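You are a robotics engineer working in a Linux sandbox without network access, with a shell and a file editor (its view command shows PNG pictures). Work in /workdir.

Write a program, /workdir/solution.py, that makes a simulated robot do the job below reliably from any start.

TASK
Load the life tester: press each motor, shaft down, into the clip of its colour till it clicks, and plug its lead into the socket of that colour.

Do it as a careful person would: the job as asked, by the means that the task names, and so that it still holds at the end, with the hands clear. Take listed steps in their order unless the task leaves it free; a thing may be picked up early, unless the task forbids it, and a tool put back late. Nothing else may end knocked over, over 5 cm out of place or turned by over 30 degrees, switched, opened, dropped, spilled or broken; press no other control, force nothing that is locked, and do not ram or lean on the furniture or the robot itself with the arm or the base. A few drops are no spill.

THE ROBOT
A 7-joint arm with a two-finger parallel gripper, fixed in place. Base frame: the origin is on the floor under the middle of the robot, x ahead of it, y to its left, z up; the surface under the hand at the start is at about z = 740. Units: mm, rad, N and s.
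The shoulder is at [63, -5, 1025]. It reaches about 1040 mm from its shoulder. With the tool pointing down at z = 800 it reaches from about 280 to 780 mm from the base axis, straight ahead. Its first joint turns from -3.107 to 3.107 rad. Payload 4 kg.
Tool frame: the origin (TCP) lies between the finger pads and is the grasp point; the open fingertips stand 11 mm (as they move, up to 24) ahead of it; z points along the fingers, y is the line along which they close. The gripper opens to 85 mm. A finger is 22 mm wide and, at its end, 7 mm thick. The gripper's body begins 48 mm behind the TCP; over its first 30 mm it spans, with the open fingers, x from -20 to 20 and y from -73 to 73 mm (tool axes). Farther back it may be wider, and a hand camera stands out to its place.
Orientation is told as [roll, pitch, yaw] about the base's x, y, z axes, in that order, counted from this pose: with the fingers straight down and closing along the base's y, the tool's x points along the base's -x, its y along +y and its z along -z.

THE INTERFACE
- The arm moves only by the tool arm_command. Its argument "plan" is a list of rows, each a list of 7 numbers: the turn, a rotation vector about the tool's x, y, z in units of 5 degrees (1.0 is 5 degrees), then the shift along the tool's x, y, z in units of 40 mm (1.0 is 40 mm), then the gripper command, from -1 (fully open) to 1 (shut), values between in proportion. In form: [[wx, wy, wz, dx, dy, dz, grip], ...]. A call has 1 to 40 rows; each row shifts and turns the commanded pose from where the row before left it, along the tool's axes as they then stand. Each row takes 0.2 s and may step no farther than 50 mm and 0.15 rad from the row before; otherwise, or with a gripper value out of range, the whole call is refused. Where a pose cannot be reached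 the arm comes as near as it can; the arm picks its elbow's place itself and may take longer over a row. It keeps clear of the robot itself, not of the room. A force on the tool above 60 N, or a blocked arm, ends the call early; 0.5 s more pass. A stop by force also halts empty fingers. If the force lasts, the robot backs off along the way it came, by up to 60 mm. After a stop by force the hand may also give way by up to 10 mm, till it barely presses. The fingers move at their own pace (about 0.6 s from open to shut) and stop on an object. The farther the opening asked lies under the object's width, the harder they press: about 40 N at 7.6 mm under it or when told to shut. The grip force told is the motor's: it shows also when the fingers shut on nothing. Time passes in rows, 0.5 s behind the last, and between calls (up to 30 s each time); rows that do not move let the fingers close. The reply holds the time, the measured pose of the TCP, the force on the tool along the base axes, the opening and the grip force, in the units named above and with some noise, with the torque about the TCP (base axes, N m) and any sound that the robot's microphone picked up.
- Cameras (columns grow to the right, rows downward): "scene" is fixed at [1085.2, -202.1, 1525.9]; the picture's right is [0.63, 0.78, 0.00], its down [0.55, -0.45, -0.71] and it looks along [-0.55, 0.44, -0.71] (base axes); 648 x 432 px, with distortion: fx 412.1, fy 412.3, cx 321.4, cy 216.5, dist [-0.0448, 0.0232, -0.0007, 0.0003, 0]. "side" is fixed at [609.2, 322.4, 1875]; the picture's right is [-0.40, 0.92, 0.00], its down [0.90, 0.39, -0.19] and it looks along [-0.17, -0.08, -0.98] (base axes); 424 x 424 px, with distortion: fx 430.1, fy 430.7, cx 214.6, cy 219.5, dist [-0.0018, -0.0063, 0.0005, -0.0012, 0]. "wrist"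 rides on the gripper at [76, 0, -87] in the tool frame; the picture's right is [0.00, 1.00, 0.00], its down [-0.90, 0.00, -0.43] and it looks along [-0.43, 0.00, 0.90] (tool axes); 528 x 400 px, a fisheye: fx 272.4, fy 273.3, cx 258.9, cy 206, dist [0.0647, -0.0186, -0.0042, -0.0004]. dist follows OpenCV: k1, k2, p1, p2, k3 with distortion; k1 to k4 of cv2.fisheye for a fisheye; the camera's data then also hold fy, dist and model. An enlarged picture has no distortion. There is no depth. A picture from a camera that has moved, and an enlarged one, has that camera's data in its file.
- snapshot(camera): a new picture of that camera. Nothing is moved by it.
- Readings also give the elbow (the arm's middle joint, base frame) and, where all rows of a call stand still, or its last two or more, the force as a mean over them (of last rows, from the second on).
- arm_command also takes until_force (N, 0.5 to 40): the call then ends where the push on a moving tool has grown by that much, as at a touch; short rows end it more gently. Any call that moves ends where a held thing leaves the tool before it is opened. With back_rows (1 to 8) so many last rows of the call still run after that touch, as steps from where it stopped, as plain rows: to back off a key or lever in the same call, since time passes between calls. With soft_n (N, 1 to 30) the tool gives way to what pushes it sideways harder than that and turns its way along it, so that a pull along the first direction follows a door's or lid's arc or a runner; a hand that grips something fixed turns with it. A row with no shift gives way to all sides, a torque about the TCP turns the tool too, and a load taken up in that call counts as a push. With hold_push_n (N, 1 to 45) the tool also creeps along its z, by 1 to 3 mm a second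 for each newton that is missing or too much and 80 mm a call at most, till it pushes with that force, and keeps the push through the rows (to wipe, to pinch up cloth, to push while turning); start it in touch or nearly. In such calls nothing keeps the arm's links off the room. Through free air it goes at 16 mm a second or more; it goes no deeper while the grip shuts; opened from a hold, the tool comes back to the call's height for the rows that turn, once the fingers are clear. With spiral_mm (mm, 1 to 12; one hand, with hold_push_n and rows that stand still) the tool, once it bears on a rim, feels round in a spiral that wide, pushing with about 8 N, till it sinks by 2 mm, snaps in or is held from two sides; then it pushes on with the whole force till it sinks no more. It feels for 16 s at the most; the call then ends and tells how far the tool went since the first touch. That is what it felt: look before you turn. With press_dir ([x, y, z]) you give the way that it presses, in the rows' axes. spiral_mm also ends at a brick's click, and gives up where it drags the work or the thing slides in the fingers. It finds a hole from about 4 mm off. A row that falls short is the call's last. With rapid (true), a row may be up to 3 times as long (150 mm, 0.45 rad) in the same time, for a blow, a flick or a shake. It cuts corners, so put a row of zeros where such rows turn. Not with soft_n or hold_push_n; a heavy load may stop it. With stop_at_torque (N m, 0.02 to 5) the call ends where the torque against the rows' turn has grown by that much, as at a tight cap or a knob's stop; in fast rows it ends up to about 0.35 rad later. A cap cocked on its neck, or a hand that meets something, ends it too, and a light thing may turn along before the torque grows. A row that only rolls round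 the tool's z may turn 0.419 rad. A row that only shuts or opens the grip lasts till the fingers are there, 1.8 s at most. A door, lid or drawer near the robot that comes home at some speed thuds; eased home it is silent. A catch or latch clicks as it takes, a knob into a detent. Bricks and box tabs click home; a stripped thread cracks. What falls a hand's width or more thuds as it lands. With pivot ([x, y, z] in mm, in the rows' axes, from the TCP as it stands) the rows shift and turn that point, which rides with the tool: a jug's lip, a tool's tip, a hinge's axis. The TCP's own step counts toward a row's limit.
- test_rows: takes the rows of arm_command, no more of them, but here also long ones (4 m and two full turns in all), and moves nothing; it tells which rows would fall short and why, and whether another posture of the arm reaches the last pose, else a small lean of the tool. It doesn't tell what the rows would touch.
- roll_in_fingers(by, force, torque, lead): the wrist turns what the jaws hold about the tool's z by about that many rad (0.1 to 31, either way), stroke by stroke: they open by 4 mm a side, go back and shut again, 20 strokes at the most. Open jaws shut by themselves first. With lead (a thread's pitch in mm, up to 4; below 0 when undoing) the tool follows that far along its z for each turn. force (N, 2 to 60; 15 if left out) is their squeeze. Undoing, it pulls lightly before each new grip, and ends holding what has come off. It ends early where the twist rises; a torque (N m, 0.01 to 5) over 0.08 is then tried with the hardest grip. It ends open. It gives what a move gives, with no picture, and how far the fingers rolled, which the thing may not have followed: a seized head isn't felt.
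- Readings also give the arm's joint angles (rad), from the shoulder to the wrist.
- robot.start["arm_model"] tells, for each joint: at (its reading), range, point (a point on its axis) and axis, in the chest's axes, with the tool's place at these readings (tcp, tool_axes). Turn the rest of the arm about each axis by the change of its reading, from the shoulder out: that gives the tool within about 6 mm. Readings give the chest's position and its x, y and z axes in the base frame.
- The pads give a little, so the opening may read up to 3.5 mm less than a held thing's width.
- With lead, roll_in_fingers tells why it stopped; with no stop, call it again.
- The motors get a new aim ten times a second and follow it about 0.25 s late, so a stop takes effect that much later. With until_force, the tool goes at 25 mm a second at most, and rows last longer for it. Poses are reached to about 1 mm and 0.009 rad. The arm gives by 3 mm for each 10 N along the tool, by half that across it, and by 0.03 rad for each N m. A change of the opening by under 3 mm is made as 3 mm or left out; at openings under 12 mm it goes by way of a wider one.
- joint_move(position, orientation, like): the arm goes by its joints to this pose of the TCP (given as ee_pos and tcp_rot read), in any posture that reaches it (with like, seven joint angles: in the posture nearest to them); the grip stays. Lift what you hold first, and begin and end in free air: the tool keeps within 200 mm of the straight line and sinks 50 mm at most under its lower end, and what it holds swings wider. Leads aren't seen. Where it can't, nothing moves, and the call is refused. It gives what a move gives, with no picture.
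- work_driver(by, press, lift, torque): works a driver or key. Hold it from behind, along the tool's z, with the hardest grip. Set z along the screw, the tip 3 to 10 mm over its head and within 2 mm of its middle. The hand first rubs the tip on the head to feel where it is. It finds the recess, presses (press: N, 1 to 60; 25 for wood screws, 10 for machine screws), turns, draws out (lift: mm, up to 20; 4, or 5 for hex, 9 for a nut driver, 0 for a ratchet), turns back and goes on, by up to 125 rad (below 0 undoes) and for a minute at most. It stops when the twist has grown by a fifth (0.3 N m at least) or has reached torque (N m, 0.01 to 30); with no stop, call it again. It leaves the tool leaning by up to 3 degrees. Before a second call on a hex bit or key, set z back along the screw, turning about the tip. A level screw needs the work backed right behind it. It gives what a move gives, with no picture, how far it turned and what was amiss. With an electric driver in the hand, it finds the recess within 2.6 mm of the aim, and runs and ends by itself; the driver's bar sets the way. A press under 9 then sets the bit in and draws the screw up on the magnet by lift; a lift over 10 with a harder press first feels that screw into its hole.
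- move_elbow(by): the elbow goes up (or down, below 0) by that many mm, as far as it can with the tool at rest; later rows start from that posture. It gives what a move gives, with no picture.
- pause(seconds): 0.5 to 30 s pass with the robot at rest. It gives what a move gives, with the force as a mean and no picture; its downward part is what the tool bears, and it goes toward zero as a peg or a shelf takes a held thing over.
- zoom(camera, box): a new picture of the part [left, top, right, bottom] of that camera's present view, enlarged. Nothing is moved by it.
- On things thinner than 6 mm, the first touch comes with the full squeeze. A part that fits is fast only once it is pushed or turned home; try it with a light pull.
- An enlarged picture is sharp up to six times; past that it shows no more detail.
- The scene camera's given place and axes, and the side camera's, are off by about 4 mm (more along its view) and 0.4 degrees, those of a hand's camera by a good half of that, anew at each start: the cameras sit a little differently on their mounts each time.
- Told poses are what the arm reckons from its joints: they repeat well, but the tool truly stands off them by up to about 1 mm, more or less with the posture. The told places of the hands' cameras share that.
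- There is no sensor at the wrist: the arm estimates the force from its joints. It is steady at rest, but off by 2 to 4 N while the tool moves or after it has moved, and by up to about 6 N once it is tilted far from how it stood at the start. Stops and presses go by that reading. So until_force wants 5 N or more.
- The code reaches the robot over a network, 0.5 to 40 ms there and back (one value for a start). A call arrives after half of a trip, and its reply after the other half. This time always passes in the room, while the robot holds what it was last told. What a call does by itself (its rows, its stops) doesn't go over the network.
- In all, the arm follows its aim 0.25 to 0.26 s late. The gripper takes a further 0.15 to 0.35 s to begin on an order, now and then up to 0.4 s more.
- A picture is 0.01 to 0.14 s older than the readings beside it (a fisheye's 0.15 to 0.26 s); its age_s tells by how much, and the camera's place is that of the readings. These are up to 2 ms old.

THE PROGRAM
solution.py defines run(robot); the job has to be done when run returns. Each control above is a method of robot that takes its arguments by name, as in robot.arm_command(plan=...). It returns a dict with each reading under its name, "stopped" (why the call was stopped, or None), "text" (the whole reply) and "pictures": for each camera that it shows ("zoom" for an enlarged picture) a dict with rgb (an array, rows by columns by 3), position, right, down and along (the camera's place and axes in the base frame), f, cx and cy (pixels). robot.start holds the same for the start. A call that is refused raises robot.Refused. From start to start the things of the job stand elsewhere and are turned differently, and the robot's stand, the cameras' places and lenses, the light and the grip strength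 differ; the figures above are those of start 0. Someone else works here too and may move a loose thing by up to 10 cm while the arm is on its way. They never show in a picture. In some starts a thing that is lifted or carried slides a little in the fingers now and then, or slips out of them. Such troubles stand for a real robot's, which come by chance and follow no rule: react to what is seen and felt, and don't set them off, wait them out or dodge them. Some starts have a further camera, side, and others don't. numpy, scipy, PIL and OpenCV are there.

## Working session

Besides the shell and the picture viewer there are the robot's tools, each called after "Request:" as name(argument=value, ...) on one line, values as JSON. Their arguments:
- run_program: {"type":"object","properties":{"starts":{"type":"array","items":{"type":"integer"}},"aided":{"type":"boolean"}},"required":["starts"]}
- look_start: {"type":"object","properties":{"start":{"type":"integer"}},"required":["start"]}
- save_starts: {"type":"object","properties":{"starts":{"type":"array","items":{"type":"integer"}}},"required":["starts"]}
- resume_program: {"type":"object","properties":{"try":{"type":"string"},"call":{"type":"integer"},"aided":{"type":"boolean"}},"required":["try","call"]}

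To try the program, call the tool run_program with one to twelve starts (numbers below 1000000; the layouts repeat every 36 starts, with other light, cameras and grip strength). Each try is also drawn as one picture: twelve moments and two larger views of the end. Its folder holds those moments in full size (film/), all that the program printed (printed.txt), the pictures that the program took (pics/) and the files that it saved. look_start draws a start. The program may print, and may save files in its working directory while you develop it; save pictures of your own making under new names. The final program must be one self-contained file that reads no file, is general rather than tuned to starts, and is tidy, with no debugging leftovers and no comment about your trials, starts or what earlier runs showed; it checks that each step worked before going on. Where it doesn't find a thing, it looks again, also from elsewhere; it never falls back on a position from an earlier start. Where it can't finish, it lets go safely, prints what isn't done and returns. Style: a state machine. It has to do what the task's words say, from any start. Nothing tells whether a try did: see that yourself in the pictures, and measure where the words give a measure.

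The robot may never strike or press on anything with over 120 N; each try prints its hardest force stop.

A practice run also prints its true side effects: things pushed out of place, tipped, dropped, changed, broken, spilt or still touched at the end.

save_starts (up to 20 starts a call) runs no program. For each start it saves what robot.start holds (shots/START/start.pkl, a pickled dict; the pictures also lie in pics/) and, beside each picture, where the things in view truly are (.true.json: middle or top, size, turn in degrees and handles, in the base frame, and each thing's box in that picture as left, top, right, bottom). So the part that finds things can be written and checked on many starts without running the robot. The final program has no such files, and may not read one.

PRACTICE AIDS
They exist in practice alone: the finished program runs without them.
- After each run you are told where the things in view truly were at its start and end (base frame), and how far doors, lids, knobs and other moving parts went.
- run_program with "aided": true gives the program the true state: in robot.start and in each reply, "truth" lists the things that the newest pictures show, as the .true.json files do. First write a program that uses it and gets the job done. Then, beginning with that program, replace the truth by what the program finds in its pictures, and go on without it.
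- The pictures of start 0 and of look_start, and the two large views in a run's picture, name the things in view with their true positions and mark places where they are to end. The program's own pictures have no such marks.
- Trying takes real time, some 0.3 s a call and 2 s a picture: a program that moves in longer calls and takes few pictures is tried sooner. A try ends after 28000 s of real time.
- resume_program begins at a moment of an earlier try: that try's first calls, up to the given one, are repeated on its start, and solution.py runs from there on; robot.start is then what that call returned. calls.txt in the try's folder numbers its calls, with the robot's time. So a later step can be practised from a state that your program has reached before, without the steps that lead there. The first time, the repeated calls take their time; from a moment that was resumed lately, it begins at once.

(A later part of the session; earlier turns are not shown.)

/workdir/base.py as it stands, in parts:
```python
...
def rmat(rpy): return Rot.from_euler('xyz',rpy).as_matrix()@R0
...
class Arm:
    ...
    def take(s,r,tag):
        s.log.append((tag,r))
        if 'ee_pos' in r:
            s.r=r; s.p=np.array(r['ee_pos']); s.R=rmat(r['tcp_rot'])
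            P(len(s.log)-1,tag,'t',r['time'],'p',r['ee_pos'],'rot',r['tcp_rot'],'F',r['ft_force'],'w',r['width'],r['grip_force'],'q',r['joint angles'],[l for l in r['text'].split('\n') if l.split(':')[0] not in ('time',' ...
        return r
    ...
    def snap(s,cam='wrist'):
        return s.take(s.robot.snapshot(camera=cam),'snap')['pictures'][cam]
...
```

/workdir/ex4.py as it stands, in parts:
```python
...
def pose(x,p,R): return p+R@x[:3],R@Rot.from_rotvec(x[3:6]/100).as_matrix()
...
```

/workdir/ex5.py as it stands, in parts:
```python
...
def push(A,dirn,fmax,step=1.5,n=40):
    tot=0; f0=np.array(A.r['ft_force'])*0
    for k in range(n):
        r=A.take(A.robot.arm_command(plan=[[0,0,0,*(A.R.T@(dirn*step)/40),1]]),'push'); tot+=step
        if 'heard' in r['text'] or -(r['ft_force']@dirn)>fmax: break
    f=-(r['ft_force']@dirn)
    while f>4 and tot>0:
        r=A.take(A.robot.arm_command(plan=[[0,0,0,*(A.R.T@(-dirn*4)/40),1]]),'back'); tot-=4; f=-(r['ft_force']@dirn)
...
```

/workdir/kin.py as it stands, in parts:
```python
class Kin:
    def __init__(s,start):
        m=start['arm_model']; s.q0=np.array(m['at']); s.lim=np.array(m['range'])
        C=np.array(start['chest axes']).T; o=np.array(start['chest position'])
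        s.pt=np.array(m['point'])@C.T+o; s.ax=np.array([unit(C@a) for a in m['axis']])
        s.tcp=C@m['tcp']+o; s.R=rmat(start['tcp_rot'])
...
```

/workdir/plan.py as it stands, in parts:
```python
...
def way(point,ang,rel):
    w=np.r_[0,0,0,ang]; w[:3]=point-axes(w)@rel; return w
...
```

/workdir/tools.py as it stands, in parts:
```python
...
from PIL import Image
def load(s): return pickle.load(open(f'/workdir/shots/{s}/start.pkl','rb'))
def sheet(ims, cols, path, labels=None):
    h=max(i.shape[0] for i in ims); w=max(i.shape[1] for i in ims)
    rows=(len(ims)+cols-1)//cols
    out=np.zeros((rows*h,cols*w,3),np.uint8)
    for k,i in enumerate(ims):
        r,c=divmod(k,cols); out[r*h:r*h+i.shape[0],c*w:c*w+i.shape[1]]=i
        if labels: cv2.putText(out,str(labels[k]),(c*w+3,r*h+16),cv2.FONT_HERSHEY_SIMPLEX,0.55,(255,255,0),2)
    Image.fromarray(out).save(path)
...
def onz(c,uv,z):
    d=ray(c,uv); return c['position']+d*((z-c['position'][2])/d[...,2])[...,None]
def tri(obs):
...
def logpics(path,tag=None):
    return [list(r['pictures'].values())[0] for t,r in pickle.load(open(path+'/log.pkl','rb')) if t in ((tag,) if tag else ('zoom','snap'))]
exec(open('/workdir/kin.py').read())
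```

```bash
cd /workdir && cut -c1-350 runs/013_start0/log.txt | sed -e 's/ q \[[^]]*\]//' | grep -v follow; python -c "
from tools import *
ps=logpics('runs/013_start0')
def g(im): return (255*(im/255)**0.7).astype(np.uint8)
sheet([cv2.resize(g(p['rgb']),(400,400)) for p in ps],4,'tmp/a.png',list(range(len(ps))))
"
```

```text
0 start t 21.0 p [567.9, 347.0, 843.4] rot [-0.003, -0.876, -0.513] F [-2.6, 1.0, -0.5] w 24.7 39.6 []
1 spiral t 24.5 p [565.2, 346.6, 833.6] rot [-0.009, -0.915, -0.532] F [-0.8, 1.7, 0.6] w 24.3 40.4 ['mean force: [-3.56, -0.01, 9.72]', 'the tool went since the first touch: [-2.4, -0.2, -8.2]', 'stopped in row 3: it sank and bears again, or is held from two sides; the commanded pose is now the me
3 push t 25.3 p [565.7, 347.4, 833.6] rot [-0.004, -0.916, -0.539] F [-2.4, 0.7, 4.2] w 24.3 39.8 []
4 push t 26.0 p [565.6, 347.4, 833.6] rot [-0.002, -0.918, -0.541] F [-3.8, -0.1, 7.3] w 24.3 39.5 []
5 push t 26.8 p [565.6, 347.4, 833.5] rot [-0.002, -0.922, -0.543] F [-5.3, -0.9, 11.6] w 24.3 39.4 []
6 push t 27.5 p [565.6, 347.5, 833.5] rot [0.0, -0.923, -0.542] F [-6.2, -1.7, 14.9] w 24.3 39.2 []
7 push t 28.2 p [565.5, 347.5, 833.4] rot [0.0, -0.925, -0.545] F [-7.7, -2.3, 19.2] w 24.7 40.1 []
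8 push t 29.0 p [565.4, 347.5, 833.4] rot [0.0, -0.928, -0.544] F [-8.8, -2.8, 22.1] w 24.7 39.8 []
9 push t 29.7 p [565.4, 347.6, 833.3] rot [0.0, -0.93, -0.546] F [-10.0, -3.6, 26.4] w 24.7 39.9 []
10 push t 30.5 p [565.4, 347.6, 833.3] rot [0.002, -0.932, -0.546] F [-10.8, -4.0, 29.0] w 24.7 40.0 []
11 push t 31.2 p [565.3, 347.7, 833.3] rot [0.002, -0.936, -0.55] F [-12.1, -4.6, 33.4] w 24.7 39.4 []
12 push t 31.9 p [565.3, 347.7, 833.2] rot [0.003, -0.939, -0.551] F [-13.3, -5.3, 36.1] w 24.7 39.5 []
13 push t 32.7 p [565.3, 347.7, 833.2] rot [0.004, -0.941, -0.555] F [-14.4, -6.0, 40.5] w 24.7 39.7 []
14 push t 33.4 p [565.3, 347.8, 833.1] rot [0.005, -0.944, -0.557] F [-15.2, -6.2, 43.5] w 24.7 39.8 []
15 push t 34.2 p [565.2, 347.8, 833.1] rot [0.005, -0.948, -0.557] F [-16.5, -7.2, 47.9] w 24.7 39.8 []
16 push t 34.9 p [565.4, 348.0, 833.1] rot [0.005, -0.951, -0.559] F [-16.6, -6.3, 49.6] w 24.7 39.9 []
17 back t 35.6 p [565.4, 347.9, 833.1] rot [0.005, -0.95, -0.559] F [-15.4, -6.5, 45.2] w 24.7 39.7 []
18 back t 36.4 p [565.5, 347.9, 833.2] rot [0.003, -0.946, -0.557] F [-13.7, -5.6, 39.3] w 24.7 39.9 []
19 back t 37.1 p [565.7, 347.8, 833.3] rot [0.003, -0.939, -0.555] F [-12.7, -3.5, 34.0] w 24.7 40.0 []
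20 back t 37.9 p [565.7, 347.8, 833.3] rot [0.002, -0.936, -0.553] F [-10.2, -3.1, 27.9] w 24.7 40.0 []
21 back t 38.6 p [565.8, 347.7, 833.4] rot [0.002, -0.932, -0.551] F [-8.3, -2.1, 22.0] w 24.7 40.0 []
22 back t 39.3 p [565.9, 347.6, 833.5] rot [0.002, -0.927, -0.55] F [-6.6, -1.4, 16.4] w 24.7 39.8 []
23 back t 40.1 p [566.1, 347.4, 833.3] rot [0.0, -0.921, -0.546] F [-4.7, -0.5, 10.6] w 24.7 40.0 []
24 back t 40.8 p [566.2, 347.3, 833.4] rot [-0.004, -0.918, -0.541] F [-2.9, 0.6, 4.8] w 24.7 40.1 []
25 back t 41.5 p [566.3, 347.3, 833.5] rot [-0.005, -0.914, -0.536] F [-0.9, 1.8, -0.2] w 24.7 39.7 []
27 still t 42.7 p [566.2, 347.3, 833.4] rot [-0.007, -0.915, -0.536] F [-1.2, 1.7, -0.8] w 40.3 0.0 ['mean force: [-1.03, 1.7, -0.61]', 'heard: snap']
28 go t 43.7 p [531.8, 367.3, 864.9] rot [-0.005, -0.913, -0.534] F [1.0, 0.2, -0.4] w 40.3 0.1 []
29 still t 44.4 p [532.2, 367.1, 865.1] rot [-0.005, -0.915, -0.536] F [1.3, 0.7, -0.3] w 40.3 0.0 ['mean force: [1.38, 0.62, -0.34]']
31 go t 45.7 p [532.9, 367.5, 985.7] rot [-0.005, -0.911, -0.534] F [-1.2, 1.1, -1.4] w 40.3 0.0 []
{'name': 'green-banded plug', 'centre': [480.0, 241.0, 746.0], 'size': [15.0, 12.0, 29.0], 'yaw': -33.0, 'tilt': 90, 'foot_top_z': [740.0, 752.0]}
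32 jm t 49.0 p [481.4, 244.0, 915.4] rot [0.0, -0.002, -2.152] F [1.3, 1.2, 1.5] w 40.3 0.0 []
34 still t 50.9 p [481.5, 244.3, 805.9] rot [0.0, 0.002, -2.143] F [0.2, 0.1, 1.7] w 32.3 0.0 ['mean force: [0.21, -0.04, 1.8]']
fit [-0.87 -2.37  0.01 -0.06  0.02 -0.97] 0.18837580826225073
37 still t 53.3 p [481.4, 246.0, 765.2] rot [0.0, 0.002, -2.152] F [-0.6, 1.3, 0.9] w 14.8 39.8 ['mean force: [-0.55, 1.24, 0.8]']
42 still t 60.9 p [530.0, 290.5, 786.4] rot [-0.007, 0.0, 0.789] F [-0.1, -0.3, 1.8] w 15.2 39.9 ['mean force: [-0.08, -0.27, 1.72]']
fit [ 1.49 -0.11  0.85 -0.04 -0.06  0.04] 0.8176235385328534
err [17.1472724  -0.07115592  0.28282055] 0.8000000000000682
44 go t 61.7 p [533.1, 293.2, 787.4] rot [-0.007, 0.002, 0.789] F [0.4, -0.3, 1.3] w 15.2 39.8 []
45 still t 62.4 p [532.9, 293.4, 787.2] rot [-0.007, 0.0, 0.789] F [0.8, 0.2, 1.1] w 15.2 39.6 ['mean force: [0.58, 0.13, 0.99]']
fit [ 1.7  -0.13  0.62  0.04 -0.09 -0.04] 0.17354536532907575
err [13.25417505 -0.08811135 -0.7513061 ] 0.0
47 go t 63.2 p [534.1, 295.2, 787.1] rot [-0.007, 0.0, 0.789] F [-0.2, -0.3, -0.3] w 15.2 39.8 []
48 push t 64.0 p [535.3, 296.1, 787.5] rot [-0.007, 0.0, 0.789] F [-0.1, -0.4, 0.6] w 15.2 40.2 []
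49 push t 64.7 p [535.6, 297.0, 787.4] rot [-0.007, 0.0, 0.789] F [0.2, -0.3, 0.4] w 15.2 40.1 []
50 push t 65.5 p [536.6, 298.0, 786.4] rot [-0.007, 0.003, 0.789] F [0.6, -0.6, -4.2] w 15.2 39.6 []
51 push t 66.2 p [537.3, 298.4, 786.4] rot [-0.005, 0.005, 0.789] F [-3.1, -2.2, -0.6] w 15.2 40.0 []
52 push t 66.9 p [537.4, 298.7, 786.4] rot [-0.007, 0.009, 0.787] F [-4.7, -4.9, 0.3] w 15.2 39.5 []
53 push t 67.7 p [537.3, 299.1, 786.1] rot [-0.005, 0.011, 0.789] F [-7.6, -6.3, 0.8] w 15.2 39.5 []
54 push t 68.4 p [537.4, 299.4, 786.2] rot [-0.005, 0.014, 0.789] F [-9.2, -7.9, 1.6] w 14.8 39.3 []
55 push t 69.1 p [537.4, 299.5, 786.2] rot [-0.005, 0.016, 0.789] F [-10.6, -9.3, 2.1] w 14.8 39.8 []
56 push t 69.9 p [537.4, 299.7, 786.4] rot [-0.007, 0.019, 0.791] F [-13.0, -11.7, 3.7] w 14.8 40.2 []
57 push t 70.6 p [537.5, 299.8, 786.4] rot [-0.005, 0.023, 0.79] F [-15.9, -12.8, 4.3] w 14.8 39.9 []
58 push t 71.4 p [539.9, 302.1, 786.5] rot [-0.004, 0.021, 0.792] F [-14.5, -9.1, 1.5] w 14.8 40.0 []
59 push t 72.1 p [541.6, 304.0, 786.3] rot [-0.003, 0.017, 0.791] F [-11.8, -7.2, 1.4] w 14.8 39.6 ['heard: snap']
60 back t 72.8 p [541.6, 303.9, 786.2] rot [-0.005, 0.007, 0.791] F [-4.7, -1.5, -1.7] w 14.8 39.6 []
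61 back t 73.6 p [541.5, 303.8, 786.1] rot [-0.005, -0.002, 0.791] F [0.7, 4.8, -4.9] w 14.8 40.0 []
63 still t 75.0 p [541.6, 303.8, 786.2] rot [-0.005, -0.002, 0.791] F [-0.9, 1.8, -0.7] w 23.6 0.0 ['mean force: [-0.85, 1.53, -1.21]']
64 go t 75.9 p [540.8, 301.9, 817.9] rot [-0.003, -0.004, 0.789] F [0.9, 0.5, -0.7] w 23.6 0.1 []
66 go t 77.8 p [541.7, 302.8, 936.7] rot [-0.003, -0.002, 0.791] F [-0.5, 0.7, 0.4] w 23.6 0.0 []
67 still t 79.3 p [541.8, 302.8, 936.8] rot [-0.003, -0.004, 0.791] F [-0.5, 0.5, 0.5] w 23.6 0.0 ['mean force: [-0.56, 0.51, 0.51]']
```

View /workdir/tmp/a.png

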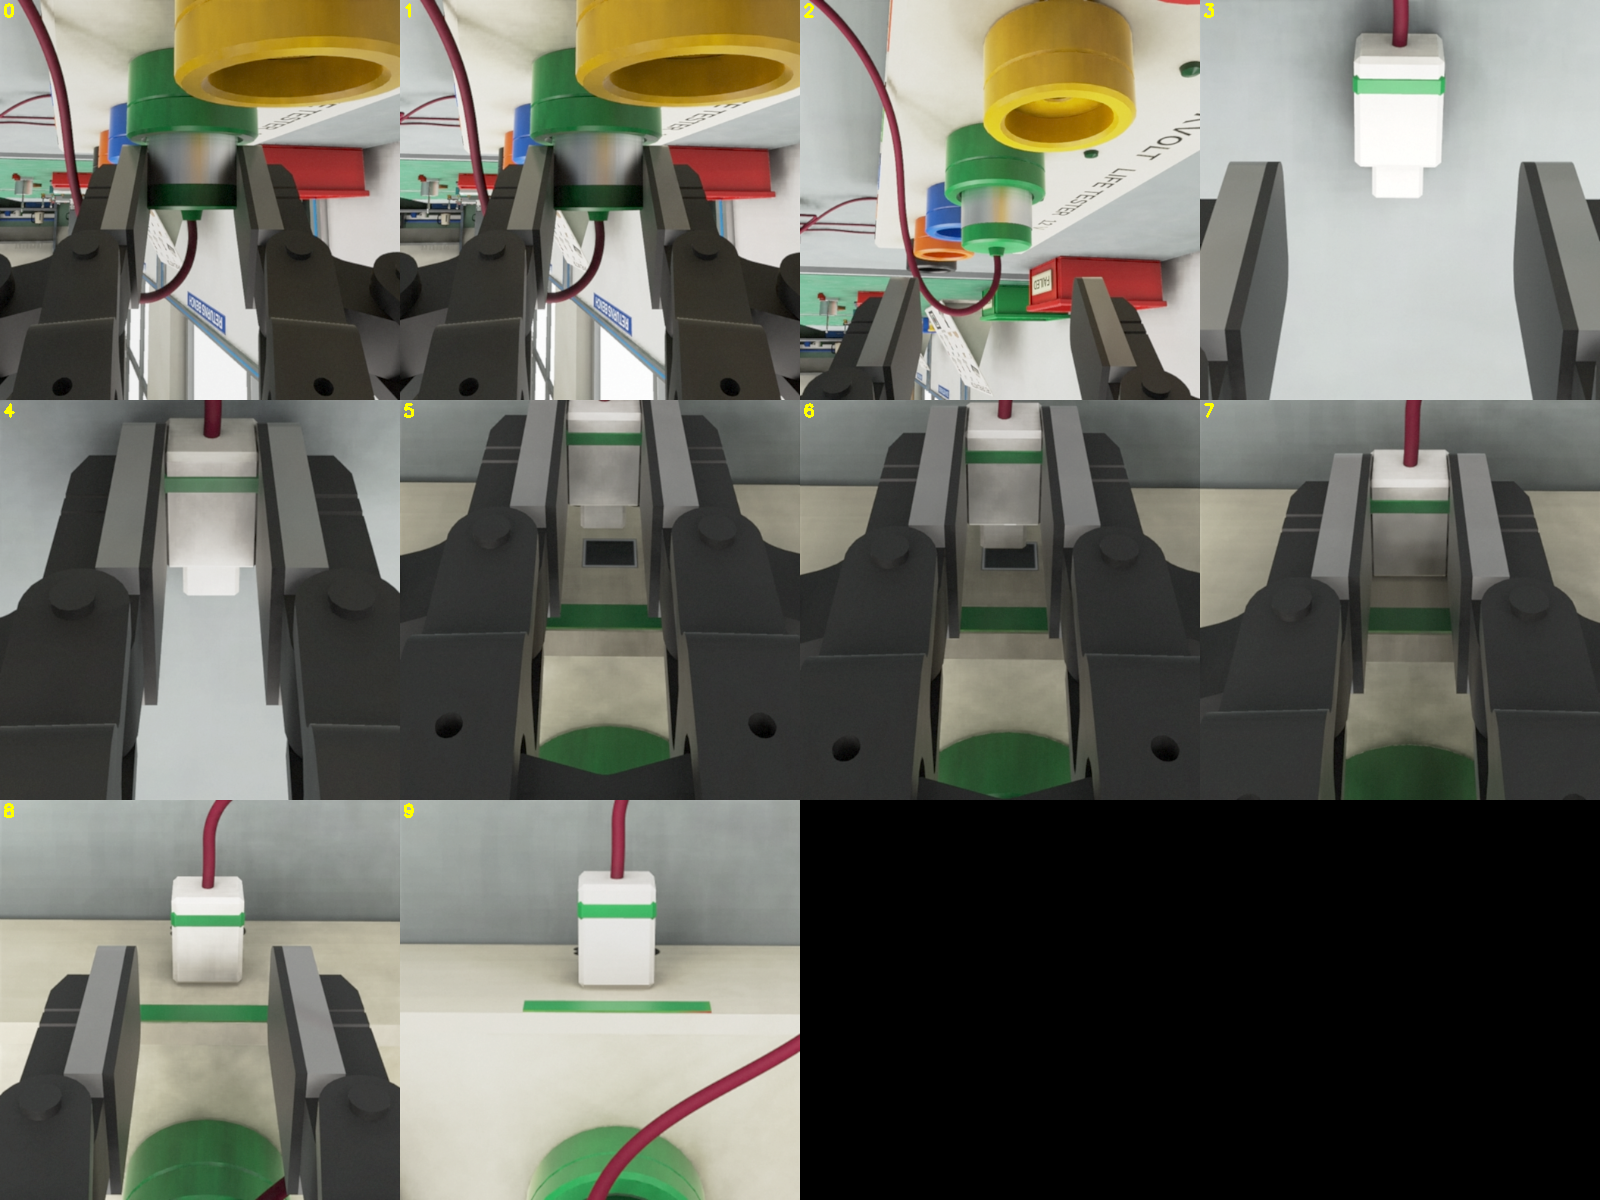

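```bash
cd /workdir
python - <<'E'
from tools import *
import glob
seen=set()
for f in sorted(glob.glob('runs/*/log.pkl')):
    for t,r in pickle.load(open(f,'rb')):
        for l in r.get('text','').split('\n'):
            k=l.split(':')[0]
            if k not in ('time','ee_pos','tcp_rot','ft_force','moment','width','grip_force','joint angles','elbow','chest position','chest axes','mean force') and l[:25] not in seen:
                seen.add(l[:25]); print(f[5:8],t,repr(r.get('stopped')),'|',l[:260])
print(r.keys())
M=[]
for s in list(range(16))+[52]+list(range(17,36)):
    st=load(s); R=rmat(st['tcp_rot']); c=st['pictures']['wrist']
    M.append(np.r_[R.T@(np.array(c['position'])-st['ee_pos']),R.T@c['along'],st['width'],st['ee_pos']])
M=np.array(M); print(M.mean(0),M.std(0),M.min(0),M.max(0),sep='\n'); print(st['arm_model']['range'])
E
```

```text
003 snap None | taken
003 zoom None | 2.38 times; it has an f, cx and cy of its own
003 jm 'the arm was blocked (hand on something outside); the commanded pose is now the measured one' | stops so far: 1
003 jm 'the arm was blocked (hand on something outside); the commanded pose is now the measured one' | stopped: the arm was blocked (hand on something outside); the commanded pose is now the measured one
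003 jm 'the arm was blocked; the commanded pose is now the measured one' | stops so far: 2
003 zoom None | 3.86 times; it has an f, cx and cy of its own
003 jm 'the arm was blocked; the commanded pose is now the measured one' | stops so far: 3
003 arm None | joints allow a turn about the tool's z of: [5.411, -2.094]
004 go None | out of reach, approached as far as the arm can: row 5 (row 5: joint 7 at its end (1 is at the shoulder); short by 7.0 mm and 0.035 rad)
004 zoom None | 5.90 times; it has an f, cx and cy of its own
004 zoom None | 5.91 times; it has an f, cx and cy of its own
004 zoom None | 5.87 times; it has an f, cx and cy of its own
004 zoom None | 5.83 times; it has an f, cx and cy of its own
004 zoom None | 4.28 times; it has an f, cx and cy of its own
004 zoom None | 4.26 times; it has an f, cx and cy of its own
004 zoom None | 4.29 times; it has an f, cx and cy of its own
004 zoom None | 3.02 times; it has an f, cx and cy of its own
004 zoom None | 3.14 times; it has an f, cx and cy of its own
004 zoom None | 5.92 times; it has an f, cx and cy of its own
005 zoom None | 1.83 times; it has an f, cx and cy of its own
005 zoom None | 1.82 times; it has an f, cx and cy of its own
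005 zoom None | 2.44 times; it has an f, cx and cy of its own
005 zoom None | 2.40 times; it has an f, cx and cy of its own
007 zoom None | 3.60 times; it has an f, cx and cy of its own
007 zoom None | 3.47 times; it has an f, cx and cy of its own
007 zoom None | 4.36 times; it has an f, cx and cy of its own
007 zoom None | 2.72 times; it has an f, cx and cy of its own
007 zoom None | 2.17 times; it has an f, cx and cy of its own
007 zoom None | 1.64 times; it has an f, cx and cy of its own
007 zoom None | 1.61 times; it has an f, cx and cy of its own
007 zoom None | 1.67 times; it has an f, cx and cy of its own
007 zoom None | 1.63 times; it has an f, cx and cy of its own
008 zoom None | 2.41 times; it has an f, cx and cy of its own
008 zoom None | 2.34 times; it has an f, cx and cy of its own
008 still None | heard: snap
010 zoom None | 2.42 times; it has an f, cx and cy of its own
011 zoom None | 5.71 times; it has an f, cx and cy of its own
011 zoom None | 3.26 times; it has an f, cx and cy of its own
011 zoom None | 3.29 times; it has an f, cx and cy of its own
011 zoom None | 3.39 times; it has an f, cx and cy of its own
011 zoom None | 3.54 times; it has an f, cx and cy of its own
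011 zoom None | 5.45 times; it has an f, cx and cy of its own
011 zoom None | 5.30 times; it has an f, cx and cy of its own
012 spiral 'stopped in row 3: it sank and bears again, or is held from two sides; the commanded pose is now the measured one' | the tool went since the first touch: [3.9, 6.1, 3.4]
012 spiral 'stopped in row 3: it sank and bears again, or is held from two sides; the commanded pose is now the measured one' | stopped in row 3: it sank and bears again, or is held from two sides; the commanded pose is now the measured one
012 zoom None | 3.45 times; it has an f, cx and cy of its own
012 zoom None | 3.53 times; it has an f, cx and cy of its own
012 zoom None | 6.44 times; it has an f, cx and cy of its own
013 zoom None | 4.62 times; it has an f, cx and cy of its own
013 zoom None | 4.03 times; it has an f, cx and cy of its own
013 zoom None | 3.32 times; it has an f, cx and cy of its own
013 zoom None | 3.43 times; it has an f, cx and cy of its own
dict_keys(['stopped', 'text', '6.44 times; it has an f, cx and cy of its own', 'truth', 'pictures'])
[  75.87    0.08  -86.78   -0.43    0.      0.9    85.19  405.12  -39.32 1051.49]
[  0.77   0.64   0.18   0.     0.     0.     0.08 101.09 242.41  29.82]
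[  74.43   -1.2   -87.2    -0.43   -0.      0.9    85.    176.1  -366.6   998.1 ]
[  77.03    1.    -86.45   -0.43    0.      0.9    85.3   543.2   424.3  1104.4 ]
[[-3.05433, 3.05433], [-2.19911, 2.19911], [-3.05433, 3.05433], [0.03491, 2.53073], [-3.05433, 3.05433], [-2.04204, 2.04204], [-3.05433, 3.05433]]
```

```bash
cd /workdir && python - <<'E'
from tools import *
ims=[cv2.resize(load(s)['pictures']['wrist']['rgb'][200:400,100:420],None,fx=2.4,fy=2.4,interpolation=cv2.INTER_CUBIC) for s in (0,1,2,3)]
sheet(ims,2,'tmp/a.png')
E
```

```text
(no output)
```

View /workdir/tmp/a.png

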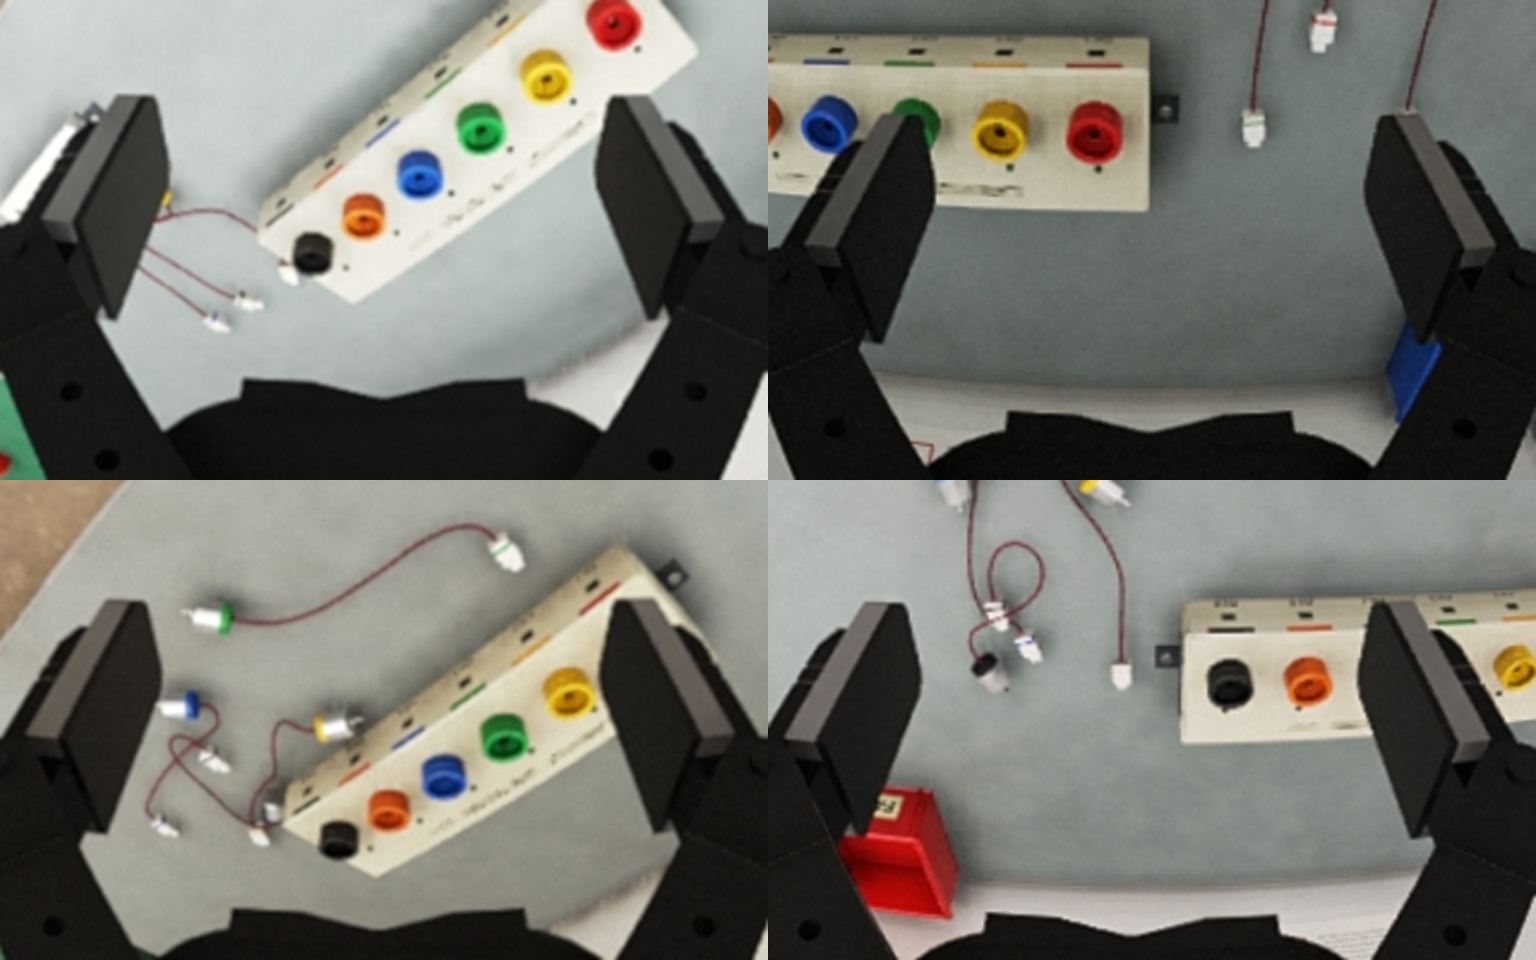

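```bash
cd /workdir && cat > src/a_base.py <<'E'
"""Load the life tester: press each motor into the clip of its colour, then plug its lead in.

Units are mm, rad, N and s; colour hues are in degrees.
"""
from functools import cached_property
from itertools import combinations, product

import cv2
import numpy as np
from scipy.spatial import ConvexHull
from scipy.spatial.transform import Rotation as Rot

UP = np.array([0.0, 0.0, 1.0])
BENCH = 740.0
HUES = {"red": (0, 9), "orange": (19, 9), "yellow": (43, 11), "green": (135, 28), "blue": (222, 24)}
COLOURS = (*HUES, "black")


# ---------------------------------------------------------------- geometry

def unit(v):
    return np.asarray(v, float) / np.linalg.norm(v, axis=-1, keepdims=True)


def wrap(angle):
    return (angle + np.pi) % (2 * np.pi) - np.pi


def level(heading):
    return np.array([np.cos(heading), np.sin(heading), 0.0])


def heading_of(v):
    return np.arctan2(v[1], v[0])


def turn(rotvec):
    return Rot.from_rotvec(rotvec).as_matrix()


def ramp(x, zero, one):
    return np.clip((x - zero) / (one - zero), 0, 1)


class Pose:
    """A place and three axes (the columns of R)."""

    def __init__(self, p, R):
        self.p, self.R = np.array(p, float), np.array(R, float)

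    def __call__(self, local):
        return np.asarray(local, float) @ self.R.T + self.p

    def __mul__(self, other):
        return Pose(self(other.p), self.R @ other.R)

    def local(self, points):
        return (np.asarray(points, float) - self.p) @ self.R

    def inverse(self):
        return Pose(-self.p @ self.R, self.R.T)

    def nudged(self, x):
        """Shifted by x[:3] and turned by x[3:], both in its own axes."""
        return self * Pose(x[:3], turn(x[3:]))

    @property
    def heading(self):
        return heading_of(self.R[:, 0])


def upright(p, heading):
    return Pose(p, turn(UP * heading))

E
cat > src/b_shapes.py <<'E'

# ---------------------------------------------------------------- shapes of things

def block(x, y, z, bevel=0.0):
    """The corners of a box with the given ranges and bevelled edges."""
    corners = np.array(list(product(sorted(x), sorted(y), sorted(z))), float)
    inward = np.sign(corners.mean(0) - corners)
    return np.concatenate([corners + bevel * inward * (1 - keep) for keep in np.eye(3)])


def lathe(profile, axis=0, sides=32):
    """The corners of a turned part, from (place along the axis, radius) pairs."""
    a = np.arange(sides) * 2 * np.pi / sides
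    rings = [np.stack([0 * a + s, r * np.cos(a), r * np.sin(a)], 1) for s, r in profile]
    return np.roll(np.concatenate(rings), axis, 1)


class Shape:
    """A thing made of convex parts, each with the name of its paint."""

    def __init__(self, *parts, spacing=1.5):
        self.parts, self.spacing = parts, spacing
        self.paints = np.array([paint for paint, _ in parts] + ["air"])
        self.hulls = [ConvexHull(corners) for _, corners in parts]
        self.planes = [np.unique(hull.equations.round(6), axis=0) for hull in self.hulls]

    @cached_property
    def edges(self):
        """Points along all edges, and the edges' directions there."""
        points, ways = [], []
        for hull in self.hulls:
            for face, k in product(range(len(hull.simplices)), range(3)):
                other = hull.neighbors[face, k]
                if face < other and hull.equations[face, :3] @ hull.equations[other, :3] < 0.9999:
                    a, b = hull.points[np.delete(hull.simplices[face], k)]
                    n = max(1, round(np.linalg.norm(b - a) / self.spacing))
                    points += [a + (b - a) * (i + 0.5) / n for i in range(n)]
                    ways += [b - a] * n
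        return np.array(points), np.array(ways)

    def cast(self, eye, points):
        """The paint first met from the eye toward each point, and at what share of the way."""
        depths = []
        for planes in self.planes:
            slope = (points - eye) @ planes[:, :3].T + 1e-12
            share = -(planes[:, :3] @ eye + planes[:, 3]) / slope
            enter, leave = np.where(slope < 0, share, 0).max(1), np.where(slope > 0, share, np.inf).min(1)
            depths.append(np.where(enter < leave, enter, np.inf))
        depths = np.array(depths + [np.full(len(points), 1e6)])
        return self.paints[depths.argmin(0)], depths.min(0)

    def outline(self, eye):
        """The visible borders between paints: points, directions across, and the paints on both sides."""
        points, ways = self.edges
        across = unit(np.cross(ways, points - eye))
        (a, depth_a), (b, depth_b) = (self.cast(eye, points + side * across) for side in (0.03, -0.03))
        keep = (a != b) & (np.minimum(depth_a, depth_b) > 1 - 1.5 / np.linalg.norm(eye))
        return points[keep], across[keep], a[keep], b[keep]


# A motor's x runs from the middle of its cap's back to the shaft; a plug's from its shoulder to the nose.
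MOTOR_RADIUS, MOTOR_BODY = 12.3, 27.0
PLUG_WIDTH, PLUG_HEIGHT, PLUG_NOSE = 15.0, 12.0, 8.0


def motor_shape(colour):
    return Shape((colour, lathe([(0, 11.7), (0.7, 12.4), (6, 12.4)])),
                 ("metal", lathe([(6, 12.2), (25.7, 12.2), (MOTOR_BODY, 10.9)])),
                 ("metal", lathe([(MOTOR_BODY, 1), (38, 1)], sides=8)),
                 ("lead", lathe([(-10, 1.3), (-3, 1.3)], sides=8)))


def plug_shape(colour):
    return Shape(("white", block((-21, 0), (-7.5, 7.5), (-6, 6), 1)),
                 ("white", block((-1, PLUG_NOSE), (-4.5, 4.5), (-3.05, 3.05), 0.75)),
                 (colour, block((-17.4, -14.6), (-7.7, 7.7), (-6.2, 6.2), 0.3)),
                 ("lead", lathe([(-28, 1.3), (-21, 1.3)], sides=8)), spacing=1.0)


# The tester's x runs from its sockets to its back, and its origin is in the middle of the clips' rims.
PITCH, RIM_HEIGHT, CLIP_HEIGHT, CLIP_RADIUS = 62.0, 70.5, 20.5, 17.83
FACE, SOCKET_HEIGHT, CUP_DEPTH = -40.0, 27.5, 14.0
SLOTS = PITCH * (2.5 - np.arange(6))
CLIP = lathe([(-CLIP_HEIGHT, CLIP_RADIUS), (-0.7, CLIP_RADIUS), (0, CLIP_RADIUS - 0.7)], axis=2)


def clips_shape(colours, places):
    return Shape(*((colour, CLIP + [0, y, 0]) for colour, y in zip(colours, places)), spacing=2.5)


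def socket_shape(colour):
    """A socket's opening, at the origin, and the stripe above it."""
    return Shape(("black", block((0, 0.02), (-5.2, 5.2), (-3.67, 3.67))),
                 (colour, block((0, 0.02), (-18, 18), (14.2, 20.1))), spacing=0.7)


CAMERA = np.array([76.0, 0.0, -86.8])
CAMERA_AXES = np.array([[0, 1, 0], unit([-0.904, 0, -0.427]), unit([-0.427, 0, 0.904])]).T
OPEN = 85.0


def fingertip(width):
    """How far the fingertips stand ahead of the TCP at that opening."""
    return np.sqrt(57.0 ** 2 - (width / 2 - 5.5) ** 2) - 33.0


def hand_boxes(width):
    """The hand as boxes (x, y and z ranges) in the tool's frame: the pads first, the camera and wrist last."""
    tip, gap = fingertip(width), width / 2
    finger = [(11, gap, gap + 7.5, tip - 38, tip), (8, gap + 1, gap + 13, tip - 38, tip - 9),
              (14, gap + 2, gap + 22, tip - 58, tip - 30), (20, gap + 1, gap + 33, -78, tip - 48)]
    boxes = [((-x, x), sorted((side * y0, side * y1)), (z0, z1)) for x, y0, y1, z0, z1 in finger for side in (-1, 1)]
    return np.array(boxes + [((-20, 20), (-gap - 1, gap + 1), (-78, -46)), ((-38, 38), (-48, 48), (-165, -78)),
                             ((-60, -30), (-30, 30), (-135, -92)), ((58, 94), (-18, 18), (-140, -70)),
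                             ((-48, 80), (-48, 48), (-290, -138))])


def hand_shape(width, parts=9):
    return Shape(*(("hand", block(*box)) for box in hand_boxes(width)[:parts]))

E
cat > src/c_view.py <<'E'

# ---------------------------------------------------------------- pictures

class View:
    """A picture with its camera, whose axes are right, down and along."""

    def __init__(self, picture, place=None, tool=None, width=OPEN):
        self.rgb = np.asarray(picture["rgb"], np.float32) / 255
        axes = np.array([picture[k] for k in ("right", "down", "along")]).T
        self.pose = Pose(picture["position"] if place is None else place, axes)
        self.focal = np.array([picture["f"], picture.get("fy", picture["f"])])
        self.centre = np.array([picture["cx"], picture["cy"]])
        self.model, self.dist = picture.get("model"), picture.get("dist")
        self.size = np.array(self.rgb.shape[1::-1])
        self.tool, self.width = tool, width
        self.maps = {}

    def _stretch(self, r):
        terms = self.dist if self.model == "fisheye" else self.dist[:2] if self.model else ()
        return 1 + sum(k * r ** (2 * i + 2) for i, k in enumerate(terms))

    def project(self, points):
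        c = self.pose.local(points)
        off = np.hypot(c[..., :1], c[..., 1:2]) + 1e-9
        angle = np.minimum(np.arctan2(off, c[..., 2:]), 1.4 if self.model == "fisheye" else 1.0)
        r = angle if self.model == "fisheye" else np.tan(angle)
        return c[..., :2] / off * r * self._stretch(r) * self.focal + self.centre

    def rays(self, pixels):
        xy = (np.asarray(pixels, float) - self.centre) / self.focal
        r = seen = np.linalg.norm(xy, axis=-1, keepdims=True) + 1e-9
        for _ in range(6):
            r = seen / self._stretch(r)
        angle = r if self.model == "fisheye" else np.arctan(r)
        return np.concatenate([xy / seen * np.sin(angle), np.cos(angle)], -1) @ self.pose.R.T

    def at_height(self, pixels, z):
        d = self.rays(pixels)
        return self.pose.p + d * (z - self.pose.p[2]) / np.minimum(d[..., 2:], -0.05)

    def scale(self, point):
        """Pixels to the millimetre at that point."""
        return self.focal[0] / np.linalg.norm(point - self.pose.p)

    def sample(self, image, pixels):
        """The image at a table of pixels."""
        return cv2.remap(image, pixels.astype(np.float32), None, cv2.INTER_LINEAR, borderMode=cv2.BORDER_REPLICATE)

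    def shows(self, points):
        """Which points are in the picture and not behind the hand."""
        pixels = self.project(points)
        inside = ((pixels > 3) & (pixels < self.size - 4)).all(-1)
        return inside & (self.sample(self.hand_mask, pixels[None])[0] == 0)

    def mask_of(self, parts):
        mask = np.zeros(self.size[::-1], np.uint8)
        for corners in parts:
            cv2.fillConvexPoly(mask, cv2.convexHull(self.project(corners).round().astype(np.int32)), 1)
        return mask

    @cached_property
    def hand_mask(self):
        boxes = hand_boxes(self.width)[:9] if self.tool else []
        return self.mask_of(self.tool(block(*(box + [-0.5, 0.5]))) for box in boxes)

    @cached_property
    def smooth(self):
        return cv2.GaussianBlur(self.rgb, (0, 0), 0.7)

    @cached_property
    def lab(self):
        return cv2.cvtColor(self.smooth, cv2.COLOR_RGB2Lab)

    @cached_property
    def hsv(self):
        return cv2.split(cv2.cvtColor(self.smooth, cv2.COLOR_RGB2HSV))

    @cached_property
    def grey(self):
        """The brightness of the pale ground."""
        _, saturation, value = self.hsv
        pale = (saturation < 0.3) & (self.hand_mask == 0)
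        return float(np.median(value[pale])) if pale.any() else 0.5

    def paint(self, name):
        """How much each pixel looks like that paint, from 0 to 1."""
        if name not in self.maps:
            hue, saturation, value = self.hsv
            if name in HUES or name == "lead":
                middle, spread = HUES.get(name, (348, 14))
                off = np.abs((hue - middle + 180) % 360 - 180)
                like = ramp(off, 1.4 * spread, 0.7 * spread) * ramp(saturation, 0.25, 0.55) * ramp(value, 0.05, 0.12)
            elif name in ("black", "hand"):
                like = ramp(value / self.grey, 0.65, 0.3) * ramp(saturation * value, 0.14, 0.07)
            elif name == "white":
                like = ramp(value / self.grey, 0.95, 1.25) * ramp(saturation, 0.3, 0.15)
            else:
                like = 0 * value
            self.maps[name] = like.astype(np.float32)
        return self.maps[name]

    def blobs(self, mask, z, least, most):
        """Middles and pixels of the mask's patches whose areas at that height lie between these."""
        count, labels, stats, middles = cv2.connectedComponentsWithStats((mask & (self.hand_mask == 0)).astype(np.uint8))
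        places = self.at_height(middles, z)
        areas = stats[:, 4] * (np.linalg.norm(places - self.pose.p, axis=1) / self.focal[0]) ** 2
        return [(places[k], np.argwhere(labels == k)[:, ::-1]) for k in range(1, count) if least < areas[k] < most]


def contrast(view, pixels_a, pixels_b, a, b):
    """How well pairs of pixels look like a border between the paints a and b (a row for each border)."""
    score = np.zeros(pixels_a.shape[:2], np.float32)
    for name in {*a, *b} - {"air", "metal"}:
        image = view.paint(name)
        sign = (a == name) * 1 - (b == name)
        score += sign[:, None] * (view.sample(image, pixels_a) - view.sample(image, pixels_b))
    plain = np.isin(a, ("air", "metal")) & np.isin(b, ("air", "metal"))
    if plain.any():
        step = np.linalg.norm(view.sample(view.lab, pixels_a[plain]) - view.sample(view.lab, pixels_b[plain]), axis=2)
        score[plain] = np.minimum(step / 25, 0.6)
    return np.clip(score, -1, 1)


def seen_outline(view, shape, pose):
    """The shape's outline as far as this view shows it."""
    outline = shape.outline(pose.local(view.pose.p))
    keep = view.shows(pose(outline[0])) if len(outline[0]) else []
    return [part[keep] for part in outline]


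def slide(view, shape, pose, shifts, gap=1.0):
    """The best of these shifts of a pose, and how well the outline matches there, from 0 to 1."""
    points, across, a, b = seen_outline(view, shape, pose)
    if len(points) < 20:
        return pose, 0.0
    sides = (view.project(pose(points + side * across)[:, None] + shifts) for side in (gap, -gap))
    scores = contrast(view, *sides, a, b).mean(0)
    return Pose(pose.p + shifts[scores.argmax()], pose.R), float(scores.max())


def find_edges(view, shape, pose, reach):
    """For points of the outline: the nearest fitting edge in the picture, and the way across it."""
    points, across, a, b = seen_outline(view, shape, pose)
    if not len(points):
        return points, np.zeros((0, 2)), np.zeros((0, 2)), np.zeros(0, bool)
    pixels = view.project(pose(points))
    normals = unit(view.project(pose(points + 0.2 * across)) - pixels)
    scale = view.scale(pose.p)
    span, gap = max(reach * scale, 1.5), max(0.6 * scale, 2.0)
    steps = np.arange(-span - 1.5, span + 1.6, 0.5)
    line, normal = pixels[:, None] + normals[:, None] * steps[:, None], normals[:, None]
    step = np.linalg.norm(view.sample(view.lab, line + normal) - view.sample(view.lab, line - normal), axis=2)
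    step *= ramp(contrast(view, line + gap * normal, line - gap * normal, a, b), -0.1, 0.3)
    peak = (step * np.exp(-0.5 * (steps / span) ** 2))[:, 3:-3].argmax(1) + 3
    near = peak[:, None] + np.arange(-3, 4)
    strength = np.take_along_axis(step, near, 1)
    weights = np.maximum(strength - 0.5 * strength.max(1, keepdims=True), 1e-9)
    offset = (weights * steps[near]).sum(1) / weights.sum(1)
    return points, pixels + normals * offset[:, None], normals, strength[:, 3] > 2.5


def fit(view, shape, pose, doubt, reaches):
    """Moves a pose, doubtful by so much along and about its axes, onto the picture's edges.

    Also gives the share of the outline that lies on an edge in the end.
    """
    doubt, x, share = np.array(doubt, float), np.zeros(6), 0.0
    for reach in reaches:
        points, edges, normals, found = find_edges(view, shape, pose.nudged(x * doubt), reach)
        if found.sum() < 10:
            return pose, 0.0

        def misses(y):
            return ((view.project(pose.nudged(y * doubt)(points)) - edges) * normals).sum(1)

        miss, move = misses(x), np.zeros(6)
        slopes = np.stack([(misses(x + 0.01 * e) - miss) / 0.01 for e in np.eye(6)], 1)
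        slack = max(0.5, reach * view.scale(pose.p) / 3)
        for _ in range(8):
            weights = 0.3 * found / (1 + ((miss + slopes @ move) / slack) ** 2)
            move = -np.linalg.solve(slopes.T @ (slopes * weights[:, None]) + np.eye(6), slopes.T @ (miss * weights) + x)
        x = x + move
        share = np.mean(found & (np.abs(misses(x)) < max(1.0, 0.3 * view.scale(pose.p))))
    return pose.nudged(x * doubt), float(share)

E
cat > dev.py <<'E'
import pickle, glob, os, sys, json, time
from PIL import Image
for _f in sorted(glob.glob('/workdir/src/[a-y]_*.py')): exec(compile(open(_f).read(),_f,'exec'))
np.set_printoptions(precision=2,suppress=True,linewidth=200)
LAY=list(range(16))+[52]+list(range(17,36))
def load(s): return pickle.load(open(f'/workdir/shots/{s}/start.pkl','rb'))
def tool_of(r): return Pose(r['ee_pos'],Rot.from_euler('xyz',r['tcp_rot']).as_matrix()@np.diag([-1.,1,-1]))
def img(v,g=0.8): return (255*v.rgb**g).astype(np.uint8).copy()
def show(v,shape,pose,im=None,col=(255,0,255),k=1):
    im=img(v) if im is None else im
    pts=seen_outline(v,shape,pose)[0]
    for u in v.project(pose(pts)) if len(pts) else []:
        cv2.circle(im,tuple(np.round(((u+.5)*k-.5)*16).astype(int)),12,col,-1,cv2.LINE_AA,4)
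    return im
def sheet(ims, cols, path='/workdir/tmp/a.png', labels=None, size=None):
    if size: ims=[cv2.resize(i,(size,int(size*i.shape[0]/i.shape[1])),interpolation=cv2.INTER_AREA) for i in ims]
    h=max(i.shape[0] for i in ims); w=max(i.shape[1] for i in ims)
    rows=(len(ims)+cols-1)//cols
    out=np.zeros((rows*h,cols*w,3),np.uint8)
    for k,i in enumerate(ims):
        r,c=divmod(k,cols); out[r*h:r*h+i.shape[0],c*w:c*w+i.shape[1]]=i
        if labels is not None:
            for col,t in (((0,0,0),3),((255,255,0),1)): cv2.putText(out,str(labels[k]),(c*w+3,r*h+14),cv2.FONT_HERSHEY_SIMPLEX,0.45,col,t,cv2.LINE_AA)
    Image.fromarray(out).save(path)
E
cat > t3.py <<'E'
exec(open('dev.py').read())
ims=[];X=[]
pads=hand_shape(OPEN,2)
for s in LAY:
    st=load(s); T=tool_of(st)
    v=View(st['pictures']['wrist'],T(CAMERA))
    sh=np.array(list(product(np.arange(-7,7.1,1),np.arange(-7,7.1,1),[-4,0,4])))@v.pose.R.T
    p,sc=slide(v,pads,T,sh)
    p,share=fit(v,pads,p,[3,3,3,.001,.001,.001],[2,1,.7,.5])
    X.append(T.local(p.p)); print(s,round(sc,2),round(share,2),X[-1],-X[-1]@CAMERA_AXES)
    if s in (0,1,2,3):
        v2=View(st['pictures']['wrist'],T(CAMERA-X[-1]),T)
        im=cv2.resize(img(v,.6),None,fx=2.4,fy=2.4,interpolation=cv2.INTER_CUBIC); show(v,pads,p,im,k=2.4)
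        m=cv2.resize(v2.hand_mask,None,fx=2.4,fy=2.4); im[cv2.morphologyEx(m,cv2.MORPH_GRADIENT,np.ones((2,2)))>0]=(0,255,255)
        ims.append(im[480:,200:1050])
print(np.mean(X,0),np.std(X,0))
sheet(ims,2)
E
python t3.py
```

```text
0 0.55 0.42 [ 3.22 -0.27  3.13] [ 0.27  4.25 -1.46]
1 0.53 0.44 [ 0.73 -0.09  0.34] [0.09 0.8  0.  ]
2 0.57 0.46 [ 1.59 -0.19 -2.53] [0.19 0.36 2.96]
3 0.6 0.42 [ 1.01 -2.2  -2.46] [ 2.2  -0.14  2.65]
4 0.48 0.45 [-0.57  1.07  4.27] [-1.07  1.31 -4.11]
5 0.56 0.47 [ 2.    0.83 -1.9 ] [-0.83  1.    2.57]
6 0.57 0.42 [ 2.11 -3.14  2.87] [ 3.14  3.13 -1.69]
7 0.52 0.41 [ 1.48 -1.36  1.35] [ 1.36  1.91 -0.59]
8 0.56 0.43 [0.34 0.   2.75] [-0.    1.48 -2.34]
9 0.48 0.41 [3.45 0.12 0.06] [-0.12  3.15  1.42]
10 0.48 0.43 [-0.06 -1.51 -2.29] [ 1.51 -1.03  2.05]
11 0.51 0.37 [2.2  1.41 2.52] [-1.41  3.07 -1.34]
12 0.52 0.43 [-1.29 -0.74  3.66] [ 0.74  0.39 -3.86]
13 0.49 0.45 [ 2.95 -0.7  -0.1 ] [0.7  2.63 1.35]
14 0.52 0.42 [ 1.7  -0.96  0.67] [0.96 1.82 0.12]
15 0.47 0.42 [1.74 1.06 1.22] [-1.06  2.09 -0.36]
52 0.55 0.42 [2.   1.27 3.4 ] [-1.27  3.26 -2.22]
17 0.43 0.42 [-3.43 -1.63  5.86] [ 1.63 -0.6  -6.76]
18 0.52 0.46 [-0.07  0.68  0.12] [-0.68 -0.01 -0.14]
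19 0.5 0.41 [ 0.75 -0.54  1.14] [ 0.54  1.17 -0.71]
20 0.51 0.43 [ 2.38  0.59 -1.8 ] [-0.59  1.38  2.65]
21 0.53 0.44 [0.4  2.95 1.77] [-2.95  1.11 -1.43]
22 0.54 0.43 [ 4.16  2.25 -1.87] [-2.25  2.96  3.46]
23 0.5 0.43 [-1.86  1.    2.36] [-1.   -0.67 -2.93]
24 0.49 0.43 [-1.06  1.03 -0.24] [-1.03 -1.06 -0.24]
25 0.56 0.42 [1.43 1.09 2.03] [-1.09  2.16 -1.23]
26 0.45 0.43 [-0.    0.63  2.62] [-0.63  1.12 -2.37]
27 0.52 0.42 [ 2.32  2.44 -0.11] [-2.44  2.05  1.09]
28 0.53 0.44 [ 2.67  0.86 -2.56] [-0.86  1.32  3.46]
29 0.5 0.42 [ 2.35 -0.58  3.2 ] [ 0.58  3.49 -1.89]
30 0.54 0.43 [ 2.38  1.29 -2.54] [-1.29  1.07  3.32]
31 0.56 0.43 [2.91 0.12 2.89] [-0.12  3.86 -1.37]
32 0.53 0.42 [ 1.43 -2.02 -0.46] [2.02 1.1  1.03]
33 0.5 0.43 [-0.33  0.35  4.97] [-0.35  1.82 -4.63]
34 0.47 0.44 [2.59 0.51 2.67] [-0.51  3.48 -1.31]
35 0.5 0.46 [ 3.4   0.15 -3.33] [-0.15  1.66  4.46]
[1.31 0.16 0.94] [1.63 1.3  2.39]
```

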